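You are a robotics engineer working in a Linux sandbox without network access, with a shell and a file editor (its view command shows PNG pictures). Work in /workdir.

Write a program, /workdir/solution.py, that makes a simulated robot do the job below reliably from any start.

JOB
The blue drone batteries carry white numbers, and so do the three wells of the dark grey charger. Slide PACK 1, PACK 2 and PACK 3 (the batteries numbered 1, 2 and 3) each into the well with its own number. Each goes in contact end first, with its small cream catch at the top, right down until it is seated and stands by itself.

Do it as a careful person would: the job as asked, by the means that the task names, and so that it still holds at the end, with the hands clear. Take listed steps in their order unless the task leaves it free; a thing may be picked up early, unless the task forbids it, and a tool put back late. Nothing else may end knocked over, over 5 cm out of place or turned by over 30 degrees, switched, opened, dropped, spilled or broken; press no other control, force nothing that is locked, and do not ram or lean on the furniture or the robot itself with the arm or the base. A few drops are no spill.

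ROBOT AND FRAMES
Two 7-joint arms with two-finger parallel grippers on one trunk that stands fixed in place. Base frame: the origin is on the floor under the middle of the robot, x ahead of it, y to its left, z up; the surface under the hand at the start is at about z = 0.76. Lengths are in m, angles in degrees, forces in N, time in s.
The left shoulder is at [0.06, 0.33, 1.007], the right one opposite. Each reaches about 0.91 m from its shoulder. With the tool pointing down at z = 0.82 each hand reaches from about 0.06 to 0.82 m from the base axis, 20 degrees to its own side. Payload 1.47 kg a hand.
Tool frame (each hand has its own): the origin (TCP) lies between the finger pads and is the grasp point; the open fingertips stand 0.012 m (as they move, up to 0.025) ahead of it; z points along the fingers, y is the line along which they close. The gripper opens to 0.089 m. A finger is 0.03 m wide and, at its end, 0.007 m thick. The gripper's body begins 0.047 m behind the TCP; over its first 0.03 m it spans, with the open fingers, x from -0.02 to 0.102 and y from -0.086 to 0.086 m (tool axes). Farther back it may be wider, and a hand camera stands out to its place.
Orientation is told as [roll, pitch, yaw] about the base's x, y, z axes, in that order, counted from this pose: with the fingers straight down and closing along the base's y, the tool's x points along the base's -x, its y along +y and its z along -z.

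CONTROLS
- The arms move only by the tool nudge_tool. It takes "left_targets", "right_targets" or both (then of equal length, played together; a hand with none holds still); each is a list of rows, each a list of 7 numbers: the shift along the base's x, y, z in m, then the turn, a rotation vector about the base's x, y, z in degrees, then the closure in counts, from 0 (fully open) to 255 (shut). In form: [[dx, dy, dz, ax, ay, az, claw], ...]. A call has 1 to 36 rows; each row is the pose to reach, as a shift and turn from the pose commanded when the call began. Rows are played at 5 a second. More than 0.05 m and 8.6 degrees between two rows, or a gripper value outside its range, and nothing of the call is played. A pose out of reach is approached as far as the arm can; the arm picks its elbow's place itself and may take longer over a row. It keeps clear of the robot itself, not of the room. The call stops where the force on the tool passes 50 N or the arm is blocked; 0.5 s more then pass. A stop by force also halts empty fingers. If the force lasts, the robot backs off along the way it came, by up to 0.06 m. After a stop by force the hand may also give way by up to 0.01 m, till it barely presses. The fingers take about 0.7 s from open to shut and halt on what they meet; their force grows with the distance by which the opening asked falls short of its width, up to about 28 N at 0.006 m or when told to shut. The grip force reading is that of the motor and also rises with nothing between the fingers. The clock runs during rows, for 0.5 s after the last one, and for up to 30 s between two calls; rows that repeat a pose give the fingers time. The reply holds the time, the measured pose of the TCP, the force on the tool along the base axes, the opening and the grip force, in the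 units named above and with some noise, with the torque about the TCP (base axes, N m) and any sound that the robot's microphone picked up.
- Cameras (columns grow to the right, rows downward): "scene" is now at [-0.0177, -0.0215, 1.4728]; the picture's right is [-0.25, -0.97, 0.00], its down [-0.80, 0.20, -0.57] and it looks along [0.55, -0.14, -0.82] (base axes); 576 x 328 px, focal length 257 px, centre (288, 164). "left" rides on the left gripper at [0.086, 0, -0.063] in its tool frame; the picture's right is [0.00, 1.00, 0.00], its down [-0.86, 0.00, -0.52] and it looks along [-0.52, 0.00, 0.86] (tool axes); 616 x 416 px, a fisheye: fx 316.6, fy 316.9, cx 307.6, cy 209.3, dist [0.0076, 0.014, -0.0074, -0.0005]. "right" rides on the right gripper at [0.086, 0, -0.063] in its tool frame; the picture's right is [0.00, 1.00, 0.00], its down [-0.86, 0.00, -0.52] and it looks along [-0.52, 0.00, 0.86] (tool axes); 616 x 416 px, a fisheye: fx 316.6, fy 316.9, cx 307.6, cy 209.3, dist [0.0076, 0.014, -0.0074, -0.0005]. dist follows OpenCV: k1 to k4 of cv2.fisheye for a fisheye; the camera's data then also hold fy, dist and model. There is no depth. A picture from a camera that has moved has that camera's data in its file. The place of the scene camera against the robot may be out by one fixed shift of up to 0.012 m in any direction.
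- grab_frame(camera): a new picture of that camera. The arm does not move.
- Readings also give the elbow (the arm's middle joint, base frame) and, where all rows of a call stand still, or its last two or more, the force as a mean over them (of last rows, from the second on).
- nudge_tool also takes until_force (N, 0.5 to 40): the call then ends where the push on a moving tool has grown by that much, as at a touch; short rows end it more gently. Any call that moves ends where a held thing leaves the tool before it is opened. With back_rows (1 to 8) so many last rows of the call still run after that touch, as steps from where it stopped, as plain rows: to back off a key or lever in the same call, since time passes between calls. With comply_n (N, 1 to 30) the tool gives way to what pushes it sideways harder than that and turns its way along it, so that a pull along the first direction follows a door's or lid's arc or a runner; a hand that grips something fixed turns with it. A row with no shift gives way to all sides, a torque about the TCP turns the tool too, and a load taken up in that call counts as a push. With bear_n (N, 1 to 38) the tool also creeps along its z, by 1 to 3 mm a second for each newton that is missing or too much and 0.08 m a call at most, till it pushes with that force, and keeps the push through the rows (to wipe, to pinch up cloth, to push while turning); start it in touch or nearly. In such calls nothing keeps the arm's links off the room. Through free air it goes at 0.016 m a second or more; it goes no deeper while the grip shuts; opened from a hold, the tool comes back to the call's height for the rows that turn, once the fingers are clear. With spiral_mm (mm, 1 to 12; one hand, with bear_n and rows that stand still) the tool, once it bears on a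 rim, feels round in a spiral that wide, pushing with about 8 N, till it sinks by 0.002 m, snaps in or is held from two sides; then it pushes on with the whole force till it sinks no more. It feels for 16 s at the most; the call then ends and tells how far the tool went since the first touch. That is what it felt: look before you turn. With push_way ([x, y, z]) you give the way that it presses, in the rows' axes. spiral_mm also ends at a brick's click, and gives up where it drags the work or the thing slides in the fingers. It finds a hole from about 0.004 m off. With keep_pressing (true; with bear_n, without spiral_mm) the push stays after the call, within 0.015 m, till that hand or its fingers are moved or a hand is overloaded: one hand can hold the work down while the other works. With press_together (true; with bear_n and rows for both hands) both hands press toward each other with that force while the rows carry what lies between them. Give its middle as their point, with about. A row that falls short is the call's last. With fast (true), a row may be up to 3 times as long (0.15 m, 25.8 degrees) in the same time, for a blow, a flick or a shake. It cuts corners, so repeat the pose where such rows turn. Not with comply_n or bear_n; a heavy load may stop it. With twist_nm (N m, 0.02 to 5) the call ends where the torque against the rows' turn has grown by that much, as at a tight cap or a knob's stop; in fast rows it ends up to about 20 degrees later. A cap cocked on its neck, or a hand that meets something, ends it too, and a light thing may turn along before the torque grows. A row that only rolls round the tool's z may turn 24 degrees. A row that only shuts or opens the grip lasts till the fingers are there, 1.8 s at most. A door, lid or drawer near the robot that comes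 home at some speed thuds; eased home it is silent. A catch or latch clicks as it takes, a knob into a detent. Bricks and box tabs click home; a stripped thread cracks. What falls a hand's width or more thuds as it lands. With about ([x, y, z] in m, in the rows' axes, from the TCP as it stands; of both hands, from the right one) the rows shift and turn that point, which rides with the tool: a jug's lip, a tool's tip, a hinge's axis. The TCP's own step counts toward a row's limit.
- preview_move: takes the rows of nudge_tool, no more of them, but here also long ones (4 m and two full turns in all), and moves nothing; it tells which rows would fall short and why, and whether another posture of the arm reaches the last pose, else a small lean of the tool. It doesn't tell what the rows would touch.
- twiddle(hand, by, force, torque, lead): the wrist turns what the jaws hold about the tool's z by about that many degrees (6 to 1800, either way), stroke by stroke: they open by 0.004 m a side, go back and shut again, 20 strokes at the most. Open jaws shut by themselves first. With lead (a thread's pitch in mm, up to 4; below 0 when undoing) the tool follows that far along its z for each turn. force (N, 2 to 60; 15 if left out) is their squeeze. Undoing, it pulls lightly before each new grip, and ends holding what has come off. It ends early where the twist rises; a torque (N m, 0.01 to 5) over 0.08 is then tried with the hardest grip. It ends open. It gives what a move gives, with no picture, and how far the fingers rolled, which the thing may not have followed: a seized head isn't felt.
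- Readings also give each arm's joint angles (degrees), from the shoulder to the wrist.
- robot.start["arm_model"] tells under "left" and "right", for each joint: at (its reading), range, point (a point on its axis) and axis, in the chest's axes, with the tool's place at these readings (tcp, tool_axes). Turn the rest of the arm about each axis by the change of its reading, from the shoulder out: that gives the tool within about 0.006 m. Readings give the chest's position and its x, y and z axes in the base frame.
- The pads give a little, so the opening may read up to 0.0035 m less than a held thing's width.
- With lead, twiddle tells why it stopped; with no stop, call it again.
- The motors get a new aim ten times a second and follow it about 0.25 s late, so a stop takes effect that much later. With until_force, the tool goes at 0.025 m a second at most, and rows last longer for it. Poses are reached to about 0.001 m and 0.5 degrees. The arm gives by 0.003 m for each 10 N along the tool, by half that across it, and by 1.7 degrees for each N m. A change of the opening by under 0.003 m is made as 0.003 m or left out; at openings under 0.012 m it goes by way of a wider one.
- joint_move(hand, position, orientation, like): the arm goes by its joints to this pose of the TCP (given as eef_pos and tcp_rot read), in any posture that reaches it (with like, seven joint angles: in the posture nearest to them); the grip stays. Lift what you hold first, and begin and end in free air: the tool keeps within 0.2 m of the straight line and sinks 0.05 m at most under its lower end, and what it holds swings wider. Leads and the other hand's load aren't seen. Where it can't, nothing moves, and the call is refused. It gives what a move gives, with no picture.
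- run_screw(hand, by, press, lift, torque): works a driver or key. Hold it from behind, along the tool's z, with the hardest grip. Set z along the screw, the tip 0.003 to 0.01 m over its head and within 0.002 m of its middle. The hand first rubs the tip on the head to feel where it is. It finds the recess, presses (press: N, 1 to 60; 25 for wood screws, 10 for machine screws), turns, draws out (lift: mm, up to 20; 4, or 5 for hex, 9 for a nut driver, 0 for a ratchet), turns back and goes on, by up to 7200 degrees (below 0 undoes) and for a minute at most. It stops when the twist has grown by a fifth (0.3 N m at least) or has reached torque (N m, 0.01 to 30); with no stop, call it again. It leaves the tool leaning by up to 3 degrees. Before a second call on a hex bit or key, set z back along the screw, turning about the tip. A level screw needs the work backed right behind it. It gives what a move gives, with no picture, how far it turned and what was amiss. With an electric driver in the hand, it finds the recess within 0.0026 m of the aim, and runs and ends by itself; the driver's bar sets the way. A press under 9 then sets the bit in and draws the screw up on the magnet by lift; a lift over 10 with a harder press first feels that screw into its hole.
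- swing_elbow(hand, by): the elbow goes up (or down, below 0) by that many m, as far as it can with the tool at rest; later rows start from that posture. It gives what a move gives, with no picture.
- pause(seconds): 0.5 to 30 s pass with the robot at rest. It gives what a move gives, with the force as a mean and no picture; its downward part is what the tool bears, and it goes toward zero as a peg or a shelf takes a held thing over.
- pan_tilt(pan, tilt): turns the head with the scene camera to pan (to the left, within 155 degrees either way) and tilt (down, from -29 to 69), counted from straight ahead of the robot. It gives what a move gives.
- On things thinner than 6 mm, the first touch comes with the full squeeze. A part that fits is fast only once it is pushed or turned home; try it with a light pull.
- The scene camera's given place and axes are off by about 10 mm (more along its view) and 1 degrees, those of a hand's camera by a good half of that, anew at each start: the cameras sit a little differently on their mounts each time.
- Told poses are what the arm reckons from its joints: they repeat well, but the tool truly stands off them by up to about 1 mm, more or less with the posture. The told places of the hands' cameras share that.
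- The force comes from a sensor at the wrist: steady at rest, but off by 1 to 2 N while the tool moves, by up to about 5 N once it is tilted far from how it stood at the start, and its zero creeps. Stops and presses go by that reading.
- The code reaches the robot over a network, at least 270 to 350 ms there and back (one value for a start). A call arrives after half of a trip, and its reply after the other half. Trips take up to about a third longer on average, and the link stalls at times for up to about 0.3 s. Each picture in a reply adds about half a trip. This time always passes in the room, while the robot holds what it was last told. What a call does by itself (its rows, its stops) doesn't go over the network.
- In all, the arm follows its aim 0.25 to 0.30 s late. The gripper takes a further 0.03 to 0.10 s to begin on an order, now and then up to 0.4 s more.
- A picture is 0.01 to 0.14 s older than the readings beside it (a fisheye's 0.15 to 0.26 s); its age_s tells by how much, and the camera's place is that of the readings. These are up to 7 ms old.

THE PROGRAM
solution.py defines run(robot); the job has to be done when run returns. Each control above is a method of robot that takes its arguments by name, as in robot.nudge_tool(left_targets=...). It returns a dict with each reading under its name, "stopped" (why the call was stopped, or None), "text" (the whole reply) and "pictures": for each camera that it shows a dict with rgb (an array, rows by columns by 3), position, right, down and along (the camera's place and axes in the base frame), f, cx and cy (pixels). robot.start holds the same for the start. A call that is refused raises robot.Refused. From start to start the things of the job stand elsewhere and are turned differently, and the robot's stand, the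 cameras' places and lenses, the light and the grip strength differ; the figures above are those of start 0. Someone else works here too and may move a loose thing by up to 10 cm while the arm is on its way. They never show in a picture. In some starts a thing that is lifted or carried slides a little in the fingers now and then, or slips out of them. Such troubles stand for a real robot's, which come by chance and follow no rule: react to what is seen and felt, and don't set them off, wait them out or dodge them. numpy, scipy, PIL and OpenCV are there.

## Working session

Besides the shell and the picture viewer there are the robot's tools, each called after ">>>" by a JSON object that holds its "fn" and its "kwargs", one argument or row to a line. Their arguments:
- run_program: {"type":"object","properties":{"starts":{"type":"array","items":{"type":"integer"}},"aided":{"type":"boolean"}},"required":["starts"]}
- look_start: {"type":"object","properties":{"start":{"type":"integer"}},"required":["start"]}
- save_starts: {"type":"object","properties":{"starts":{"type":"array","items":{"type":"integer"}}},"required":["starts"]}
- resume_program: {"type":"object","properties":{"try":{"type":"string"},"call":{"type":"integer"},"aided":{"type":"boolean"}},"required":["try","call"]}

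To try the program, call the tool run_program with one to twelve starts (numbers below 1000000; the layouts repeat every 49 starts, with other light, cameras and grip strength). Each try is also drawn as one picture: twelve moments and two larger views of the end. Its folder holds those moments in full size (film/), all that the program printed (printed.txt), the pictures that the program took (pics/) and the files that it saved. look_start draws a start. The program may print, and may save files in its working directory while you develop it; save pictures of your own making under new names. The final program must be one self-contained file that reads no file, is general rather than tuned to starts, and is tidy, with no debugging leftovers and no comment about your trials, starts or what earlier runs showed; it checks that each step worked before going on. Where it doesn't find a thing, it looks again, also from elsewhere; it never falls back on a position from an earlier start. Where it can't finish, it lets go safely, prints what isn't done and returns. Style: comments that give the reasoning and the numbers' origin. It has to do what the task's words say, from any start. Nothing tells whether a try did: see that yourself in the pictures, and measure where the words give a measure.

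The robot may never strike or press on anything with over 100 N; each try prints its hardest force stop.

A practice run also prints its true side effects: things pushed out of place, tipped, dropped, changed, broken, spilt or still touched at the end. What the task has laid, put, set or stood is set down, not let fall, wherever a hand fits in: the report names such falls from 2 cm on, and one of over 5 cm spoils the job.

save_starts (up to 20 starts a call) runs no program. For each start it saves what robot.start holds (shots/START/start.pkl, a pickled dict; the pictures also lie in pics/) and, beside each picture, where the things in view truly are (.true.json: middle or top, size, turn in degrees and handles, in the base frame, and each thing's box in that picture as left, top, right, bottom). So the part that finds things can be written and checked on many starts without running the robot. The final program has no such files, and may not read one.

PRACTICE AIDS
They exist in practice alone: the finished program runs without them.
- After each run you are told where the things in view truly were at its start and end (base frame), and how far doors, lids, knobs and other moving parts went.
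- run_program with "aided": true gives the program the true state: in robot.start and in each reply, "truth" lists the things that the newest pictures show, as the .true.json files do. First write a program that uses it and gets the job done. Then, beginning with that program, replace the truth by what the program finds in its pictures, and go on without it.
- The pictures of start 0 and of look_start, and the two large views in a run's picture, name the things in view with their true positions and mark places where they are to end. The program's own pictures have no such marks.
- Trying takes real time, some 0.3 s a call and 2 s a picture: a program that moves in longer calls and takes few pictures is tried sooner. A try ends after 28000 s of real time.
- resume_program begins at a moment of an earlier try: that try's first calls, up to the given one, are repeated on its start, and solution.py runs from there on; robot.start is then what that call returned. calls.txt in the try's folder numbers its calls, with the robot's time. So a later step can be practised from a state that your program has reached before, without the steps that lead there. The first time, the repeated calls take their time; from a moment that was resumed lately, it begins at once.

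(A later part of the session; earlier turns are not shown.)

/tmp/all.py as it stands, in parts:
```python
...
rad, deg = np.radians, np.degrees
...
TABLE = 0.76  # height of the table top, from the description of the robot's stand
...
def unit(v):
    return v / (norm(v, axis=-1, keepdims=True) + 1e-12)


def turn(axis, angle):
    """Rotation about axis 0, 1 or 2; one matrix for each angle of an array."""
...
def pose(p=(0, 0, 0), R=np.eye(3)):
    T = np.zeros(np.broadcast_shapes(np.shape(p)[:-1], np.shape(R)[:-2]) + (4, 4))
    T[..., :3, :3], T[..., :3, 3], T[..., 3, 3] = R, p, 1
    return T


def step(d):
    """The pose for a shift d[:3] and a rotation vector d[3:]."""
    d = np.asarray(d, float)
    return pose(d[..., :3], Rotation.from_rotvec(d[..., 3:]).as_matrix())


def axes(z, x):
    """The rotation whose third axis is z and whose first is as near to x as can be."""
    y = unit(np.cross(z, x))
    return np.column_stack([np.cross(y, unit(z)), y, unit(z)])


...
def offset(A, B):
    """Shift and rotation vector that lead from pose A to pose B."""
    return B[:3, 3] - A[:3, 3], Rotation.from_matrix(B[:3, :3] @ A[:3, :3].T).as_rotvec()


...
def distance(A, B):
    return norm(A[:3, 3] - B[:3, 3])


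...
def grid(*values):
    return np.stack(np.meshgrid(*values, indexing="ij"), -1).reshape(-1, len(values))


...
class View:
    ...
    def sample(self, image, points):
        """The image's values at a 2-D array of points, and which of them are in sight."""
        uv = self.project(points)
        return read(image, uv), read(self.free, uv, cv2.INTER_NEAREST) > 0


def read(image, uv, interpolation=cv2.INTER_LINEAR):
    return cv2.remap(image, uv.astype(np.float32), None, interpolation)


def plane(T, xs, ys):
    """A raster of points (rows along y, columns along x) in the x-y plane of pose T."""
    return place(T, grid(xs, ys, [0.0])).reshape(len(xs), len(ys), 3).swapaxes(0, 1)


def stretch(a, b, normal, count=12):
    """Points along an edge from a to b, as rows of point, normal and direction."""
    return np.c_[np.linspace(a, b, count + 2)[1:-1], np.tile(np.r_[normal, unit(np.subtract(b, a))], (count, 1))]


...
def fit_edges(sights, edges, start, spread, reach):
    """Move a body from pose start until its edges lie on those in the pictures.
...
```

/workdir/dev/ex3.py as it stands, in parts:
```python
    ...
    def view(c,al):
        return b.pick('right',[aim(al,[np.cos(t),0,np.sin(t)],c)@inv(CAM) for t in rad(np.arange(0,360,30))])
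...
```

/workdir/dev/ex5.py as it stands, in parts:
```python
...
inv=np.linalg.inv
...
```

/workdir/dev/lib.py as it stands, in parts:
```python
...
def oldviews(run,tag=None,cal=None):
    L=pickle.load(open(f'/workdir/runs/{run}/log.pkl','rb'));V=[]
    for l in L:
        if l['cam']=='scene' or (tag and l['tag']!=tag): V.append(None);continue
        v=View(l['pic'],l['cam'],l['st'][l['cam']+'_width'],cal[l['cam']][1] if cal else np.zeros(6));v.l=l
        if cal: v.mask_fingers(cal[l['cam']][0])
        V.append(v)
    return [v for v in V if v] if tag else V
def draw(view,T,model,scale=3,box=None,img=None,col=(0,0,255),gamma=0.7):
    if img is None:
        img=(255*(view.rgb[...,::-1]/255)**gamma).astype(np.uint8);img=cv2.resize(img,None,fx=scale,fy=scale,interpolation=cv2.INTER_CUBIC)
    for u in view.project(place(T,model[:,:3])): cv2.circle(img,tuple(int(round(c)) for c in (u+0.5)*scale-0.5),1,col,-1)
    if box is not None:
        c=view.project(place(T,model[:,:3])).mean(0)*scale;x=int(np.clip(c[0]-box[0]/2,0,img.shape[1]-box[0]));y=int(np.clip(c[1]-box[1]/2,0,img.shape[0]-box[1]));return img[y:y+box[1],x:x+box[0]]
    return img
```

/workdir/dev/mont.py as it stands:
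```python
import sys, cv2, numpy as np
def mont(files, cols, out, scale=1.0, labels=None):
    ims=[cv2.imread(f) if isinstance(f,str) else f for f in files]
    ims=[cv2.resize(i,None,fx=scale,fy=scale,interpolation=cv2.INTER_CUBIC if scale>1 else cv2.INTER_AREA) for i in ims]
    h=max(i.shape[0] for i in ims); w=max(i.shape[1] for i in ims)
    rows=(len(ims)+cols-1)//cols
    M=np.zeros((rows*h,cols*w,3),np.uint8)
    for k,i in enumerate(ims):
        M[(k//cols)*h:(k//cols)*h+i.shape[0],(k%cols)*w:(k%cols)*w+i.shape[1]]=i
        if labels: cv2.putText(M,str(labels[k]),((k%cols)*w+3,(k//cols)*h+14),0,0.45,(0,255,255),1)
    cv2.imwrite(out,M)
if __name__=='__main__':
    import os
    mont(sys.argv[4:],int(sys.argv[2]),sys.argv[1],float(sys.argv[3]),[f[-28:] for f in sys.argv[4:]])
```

View /workdir/v/b.png

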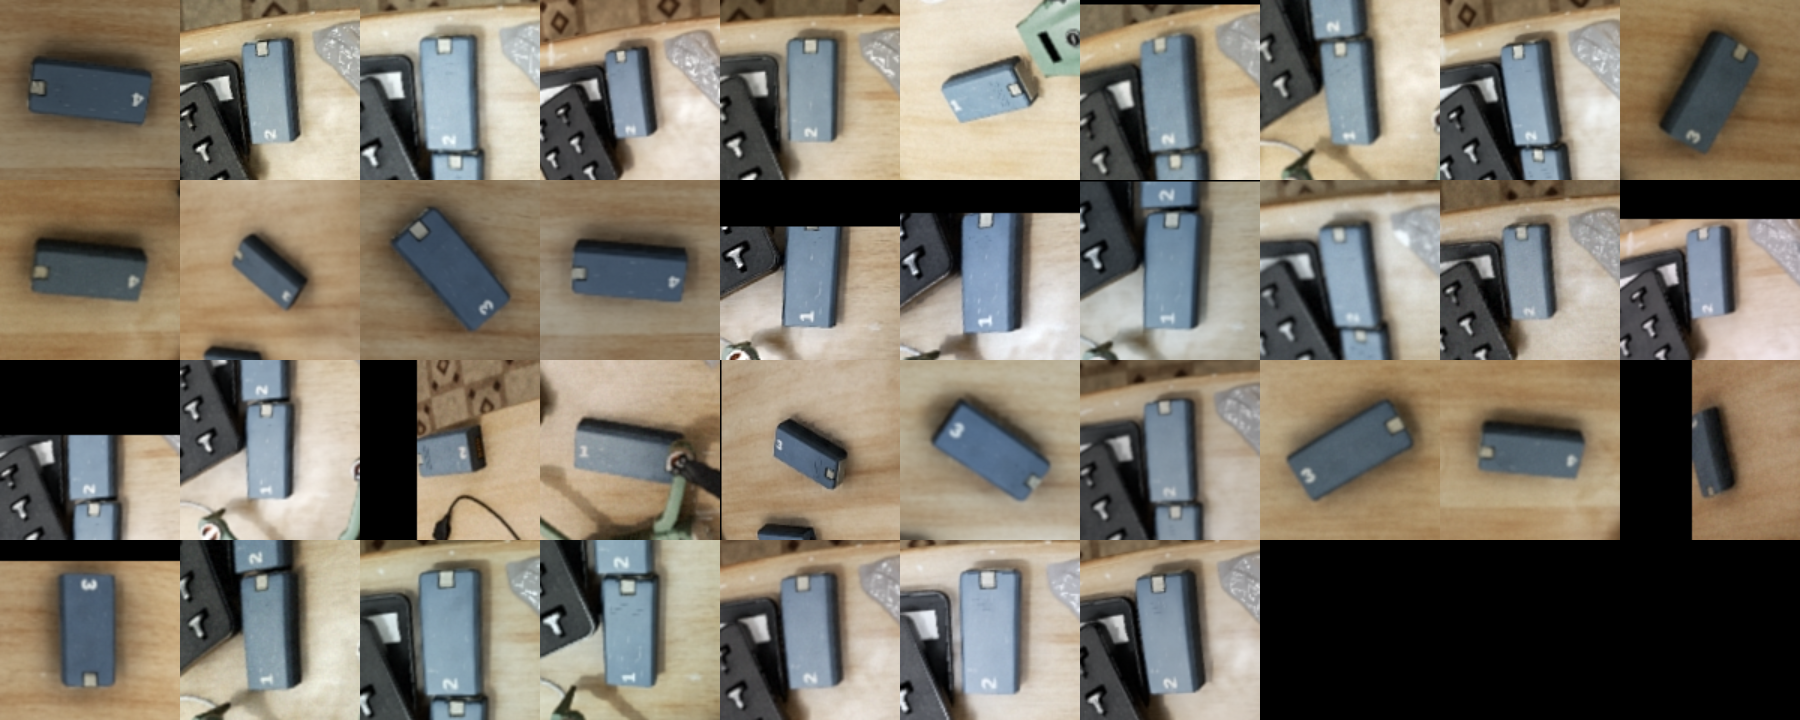

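```bash
cd /workdir && cat > parts/p5_things.py <<'E'

# ---------------------------------------------------------------- batteries

# A battery's frame: x towards the catch end, z out of the face with the number and the catch;
# the face opposite carries a label. All sizes here are measured on the parts.
PACK = np.array([0.037, 0.0175, 0.0095])  # half its length, width and thickness
ROUNDING = 0.0035  # radius of its four long edges


def pack_outline(T, view):
    """The edges of a battery's silhouette as the view sees it."""
    eye, edges = (inv(T) @ view.T)[:3, 3], []
    centres = grid([0], [-1, 1], [-1, 1]) * (PACK - ROUNDING)
    for centre, side in itertools.product(centres, (-1, 1)):
        away = (centre - eye) * [0, 1, 1]
        normal = turn(0, side * np.arccos(max(-ROUNDING / norm(away), -1))) @ unit(away)
        if np.all((centres - centre) @ normal < 1e-9):
            touch = centre + ROUNDING * normal
            edges.append(stretch(touch - PACK[0] * X, touch + PACK[0] * X, normal, 24))
    for end, (k, j), side in itertools.product((-1, 1), ((1, 2), (2, 1)), (-1, 1)):
        if (end * eye[0] > PACK[0]) != (side * eye[k] > PACK[k]):  # one of the two faces shows
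            normal, half = end * X + side * np.eye(3)[k], (PACK[j] - ROUNDING) * np.eye(3)[j]
            edges.append(stretch(normal * PACK - half, normal * PACK + half, normal, 12 if j == 1 else 5))
    return np.concatenate(edges)


def fit_lying(views, T, reach):
    """Refine the place and heading of a battery on the table from its blue outline."""
    up = abs(T[2, :3]) > 0.9
    sights = [(v, v.rgb[..., 2].astype(np.float32) - v.rgb[..., 0], v.free) for v in views]
    return fit_edges(sights, pack_outline, T, np.r_[np.where(up, 0, 0.01), np.where(up, 0.2, 0)], reach)

E
cat > /tmp/t7.py <<'E'
exec(open('/workdir/dev/lib.py').read())
import json
C=pickle.load(open('/tmp/C.pkl','rb'))
A=oldviews('010_start16',None,C['010_start16'][0])
out=[];faces=[]
for i in range(16,25):
    v=A[i]
    for t in v.l['truth']:
        if t['name']=='drone battery':
            T0=pose([*t['centre'][:2],TABLE+PACK[2]],turn(2,rad(t['yaw'])))
            if distance(T0,v.T)>0.27: continue
            T,q=fit_lying([v],T0@step([.002,-.002,0,0,0,.05]),6);d,w=offset(T0,T);print(i,t['centre'],d*1e3,deg(w[2]).round(1),round(q,2))
            if i in(16,19,22): out.append(draw(v,T,pack_outline(T,v),3,(450,450)))
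            if i in(16,17,22,23): faces.append(v.sample(v.rgb,plane(T@pose(PACK*Z),np.arange(-400,401)*1e-4,np.arange(200,-201,-1)*1e-4))[0][...,::-1])
mont(out,3,'v/a.png')
for f in faces:
    for k in range(0,801,50): f[:12,k]=(0,0,255);f[-12:,k]=(0,0,255)
    for k in range(0,401,50): f[k,:12]=(0,0,255);f[k,-12:]=(0,0,255)
mont(faces,2,'v/b.png')
E
python3 /tmp/t7.py
```

```text
16 [0.424, -0.456, 0.769] [ 2.7077  0.1537 -0.    ] 0.2 0.93
16 [0.502, -0.458, 0.769] [ 1.3143  0.8436 -0.    ] 0.6 0.73
17 [0.424, -0.456, 0.769] [ 2.3737  0.1557 -0.    ] 0.1 1.0
17 [0.502, -0.458, 0.769] [ 1.541   0.7469 -0.    ] 0.8 0.82
18 [0.424, -0.456, 0.769] [ 1.8863  0.3467 -0.    ] 0.2 0.87
18 [0.502, -0.458, 0.769] [ 1.456   1.0453 -0.    ] 0.7 0.79
19 [0.424, -0.456, 0.769] [ 1.6086  0.3615 -0.    ] 0.3 0.73
19 [0.502, -0.458, 0.769] [ 1.3478  1.0294 -0.    ] 1.0 0.76
20 [0.424, -0.456, 0.769] [ 1.8788  0.0342 -0.    ] 0.4 0.84
20 [0.502, -0.458, 0.769] [ 1.6807  0.8325 -0.    ] 1.2 0.67
21 [0.424, -0.456, 0.769] [ 1.6729  0.4482 -0.    ] 0.2 0.73
21 [0.502, -0.458, 0.769] [ 1.4674  1.2185 -0.    ] 0.8 0.74
22 [0.699, 0.085, 0.769] [ 2.2406  1.3694 -0.    ] -0.2 0.96
22 [0.82, 0.06, 0.769] [2.1824 1.9226 0.    ] -0.0 0.94
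23 [0.699, 0.085, 0.769] [2.1509 0.9783 0.    ] -0.1 0.9
23 [0.82, 0.06, 0.769] [ 2.4599  1.3124 -0.    ] -0.1 0.96
24 [0.699, 0.085, 0.769] [ 1.8838 -0.0686 -0.    ] -0.1 0.94
24 [0.82, 0.06, 0.769] [1.846  0.2966 0.    ] -0.1 0.93
```

View /workdir/v/a.png

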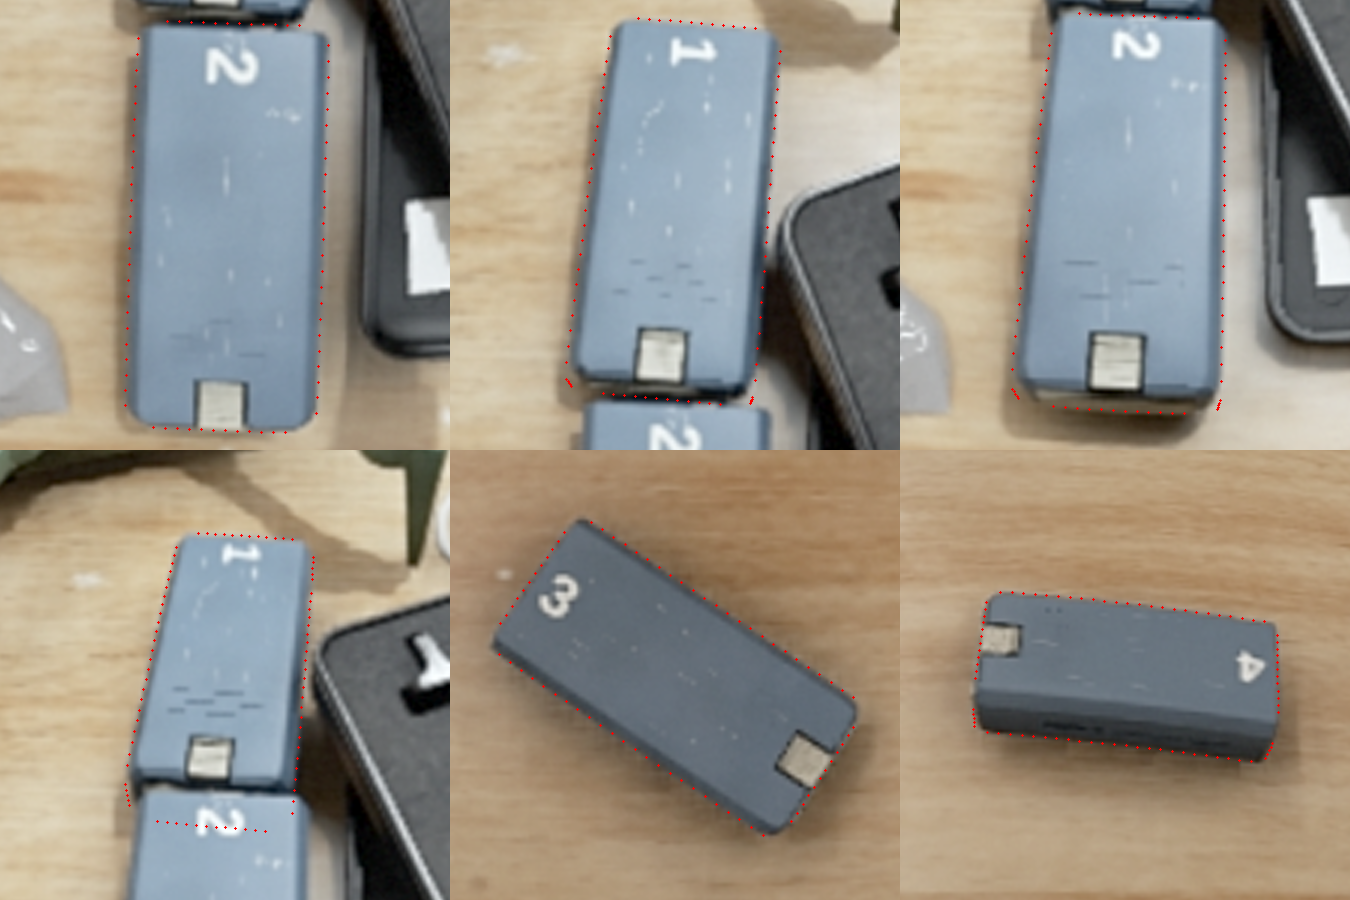

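View /workdir/v/b.png

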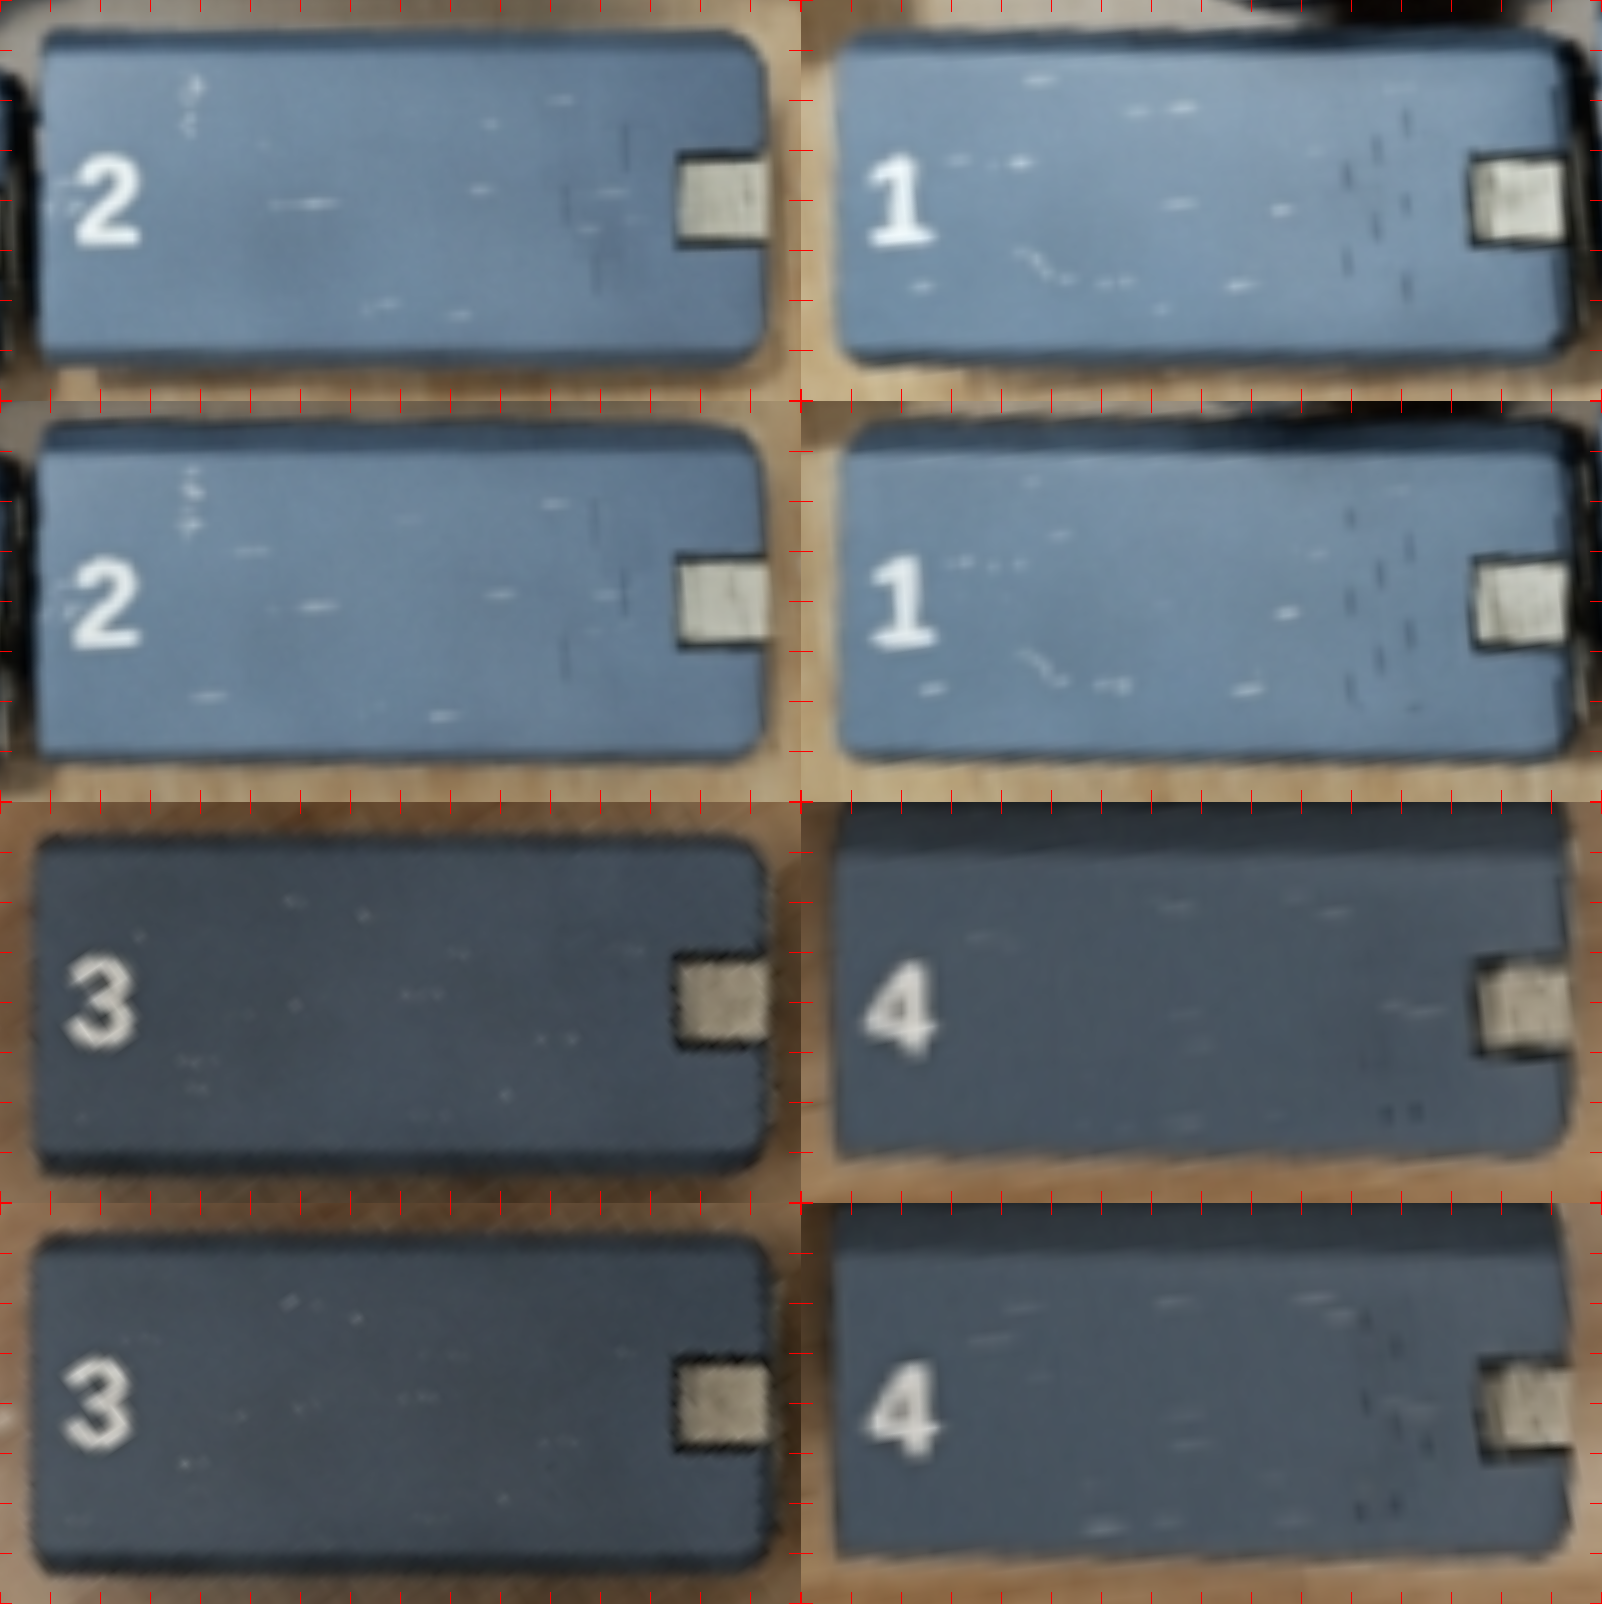

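```bash
cd /workdir && cat > /tmp/t8.py <<'E'
exec(open('/workdir/dev/lib.py').read())
C=pickle.load(open('/tmp/C.pkl','rb'))
A=oldviews('008_start0',None,C['006_start0'][0])
def ticks(f,n):
    f=np.ascontiguousarray((255*(f/255)**.6).astype(np.uint8));h,w=f.shape[:2]
    for k in range(w//2%n,w,n): f[:12,k]=(0,0,255);f[-12:,k]=(0,0,255)
    for k in range(h//2%n,h,n): f[k,:12]=(0,0,255);f[k,-12:]=(0,0,255)
    return f
out=[]
for i,z in((7,0.798),(8,0.798),(8,0.784),(9,0.784)):
    v=A[i];T=pose([0.54,0.07,z],turn(2,rad(90)))
    out.append(ticks(v.sample(v.rgb,plane(T,np.arange(-450,451)*2.2222e-4,np.arange(180,-451,-1)*2.2222e-4))[0][...,::-1],45))
mont(out,2,'v/a.png')
out=[]
for i in(2,3,5,7):
    v=A[i];t=[t for t in v.l['truth'] if t['name']=='drone battery' and t['centre'][2]>0.8][0];print(t,[x for x in v.l['truth'] if x['name']=='battery catch' and x['centre'][2]>0.8])
    Xp=np.array([0,-.8,.6]) if i<7 else -v.tool[:3,2];Zp=np.array([0,.6,.8]) if i<7 else -v.tool[:3,0]
    T=pose(t['centre'],axes(Zp,Xp));print((inv(v.tool)@T).round(4))
    out.append(ticks(v.sample(v.rgb,plane(T@pose(-PACK*Z),np.arange(-450,451)*1e-4,np.arange(-200,201)*1e-4))[0][...,::-1],50))
    if i>3: out.append(ticks(v.sample(v.rgb,plane(T@pose(PACK*X,np.c_[Y,Z,X]),np.arange(-450,451)*1e-4,np.arange(-200,201)*1e-4))[0][...,::-1],50))
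mont(out,2,'v/b.png')
E
python3 /tmp/t8.py
```

```text
{'name': 'drone battery', 'centre': [0.7, 0.0, 0.949], 'size': [0.074, 0.035, 0.019], 'yaw': -90.0, 'tilt': 37, 'foot_top_z': [0.919, 0.979]} [{'name': 'battery catch', 'centre': [0.7, -0.02, 0.975], 'handles': [[0.7, -0.021, 0.976]], 'moves': 'slides', 'axis': [0.0, -0.6, -0.8], 'now': -0.0, 'shut_open': [0.0, 0.002]}]
[[-0.0009 -0.0014 -1.     -0.0002]
 [-0.0047 -1.      0.0014  0.0016]
 [-1.      0.0048  0.0009  0.0715]
 [ 0.      0.      0.      1.    ]]
{'name': 'drone battery', 'centre': [0.7, 0.0, 0.949], 'size': [0.074, 0.035, 0.019], 'yaw': -90.0, 'tilt': 37, 'foot_top_z': [0.919, 0.979]} [{'name': 'battery catch', 'centre': [0.7, -0.021, 0.975], 'handles': [[0.7, -0.021, 0.976]], 'moves': 'slides', 'axis': [0.0, -0.6, -0.8], 'now': -0.0, 'shut_open': [0.0, 0.002]}]
[[-0.0011 -0.0013 -1.      0.0004]
 [-0.0049 -1.      0.0013  0.0009]
 [-1.      0.0049  0.0011  0.0371]
 [ 0.      0.      0.      1.    ]]
{'name': 'drone battery', 'centre': [0.7, 0.001, 0.949], 'size': [0.074, 0.035, 0.019], 'yaw': -90.0, 'tilt': 37, 'foot_top_z': [0.919, 0.979]} [{'name': 'battery catch', 'centre': [0.7, -0.02, 0.975], 'handles': [[0.7, -0.02, 0.976]], 'moves': 'slides', 'axis': [0.0, -0.6, -0.8], 'now': -0.0, 'shut_open': [0.0, 0.002]}]
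[[ 0.0003  0.0033 -1.      0.    ]
 [ 0.     -1.     -0.0033  0.0009]
 [-1.     -0.     -0.0003  0.0375]
 [ 0.      0.      0.      1.    ]]
{'name': 'drone battery', 'centre': [0.541, 0.122, 0.956], 'size': [0.074, 0.035, 0.019], 'yaw': 99.0, 'tilt': 90, 'foot_top_z': [0.919, 0.993]} [{'name': 'battery catch', 'centre': [0.532, 0.122, 0.989], 'handles': [[0.531, 0.122, 0.989]], 'moves': 'slides', 'axis': [1.0, 0.0, 0.0], 'now': -0.0, 'shut_open': [0.0, 0.002]}]
[[-0.      0.     -1.     -0.0004]
 [-0.     -1.      0.     -0.0007]
 [-1.      0.     -0.      0.0376]
 [ 0.      0.      0.      1.    ]]
```

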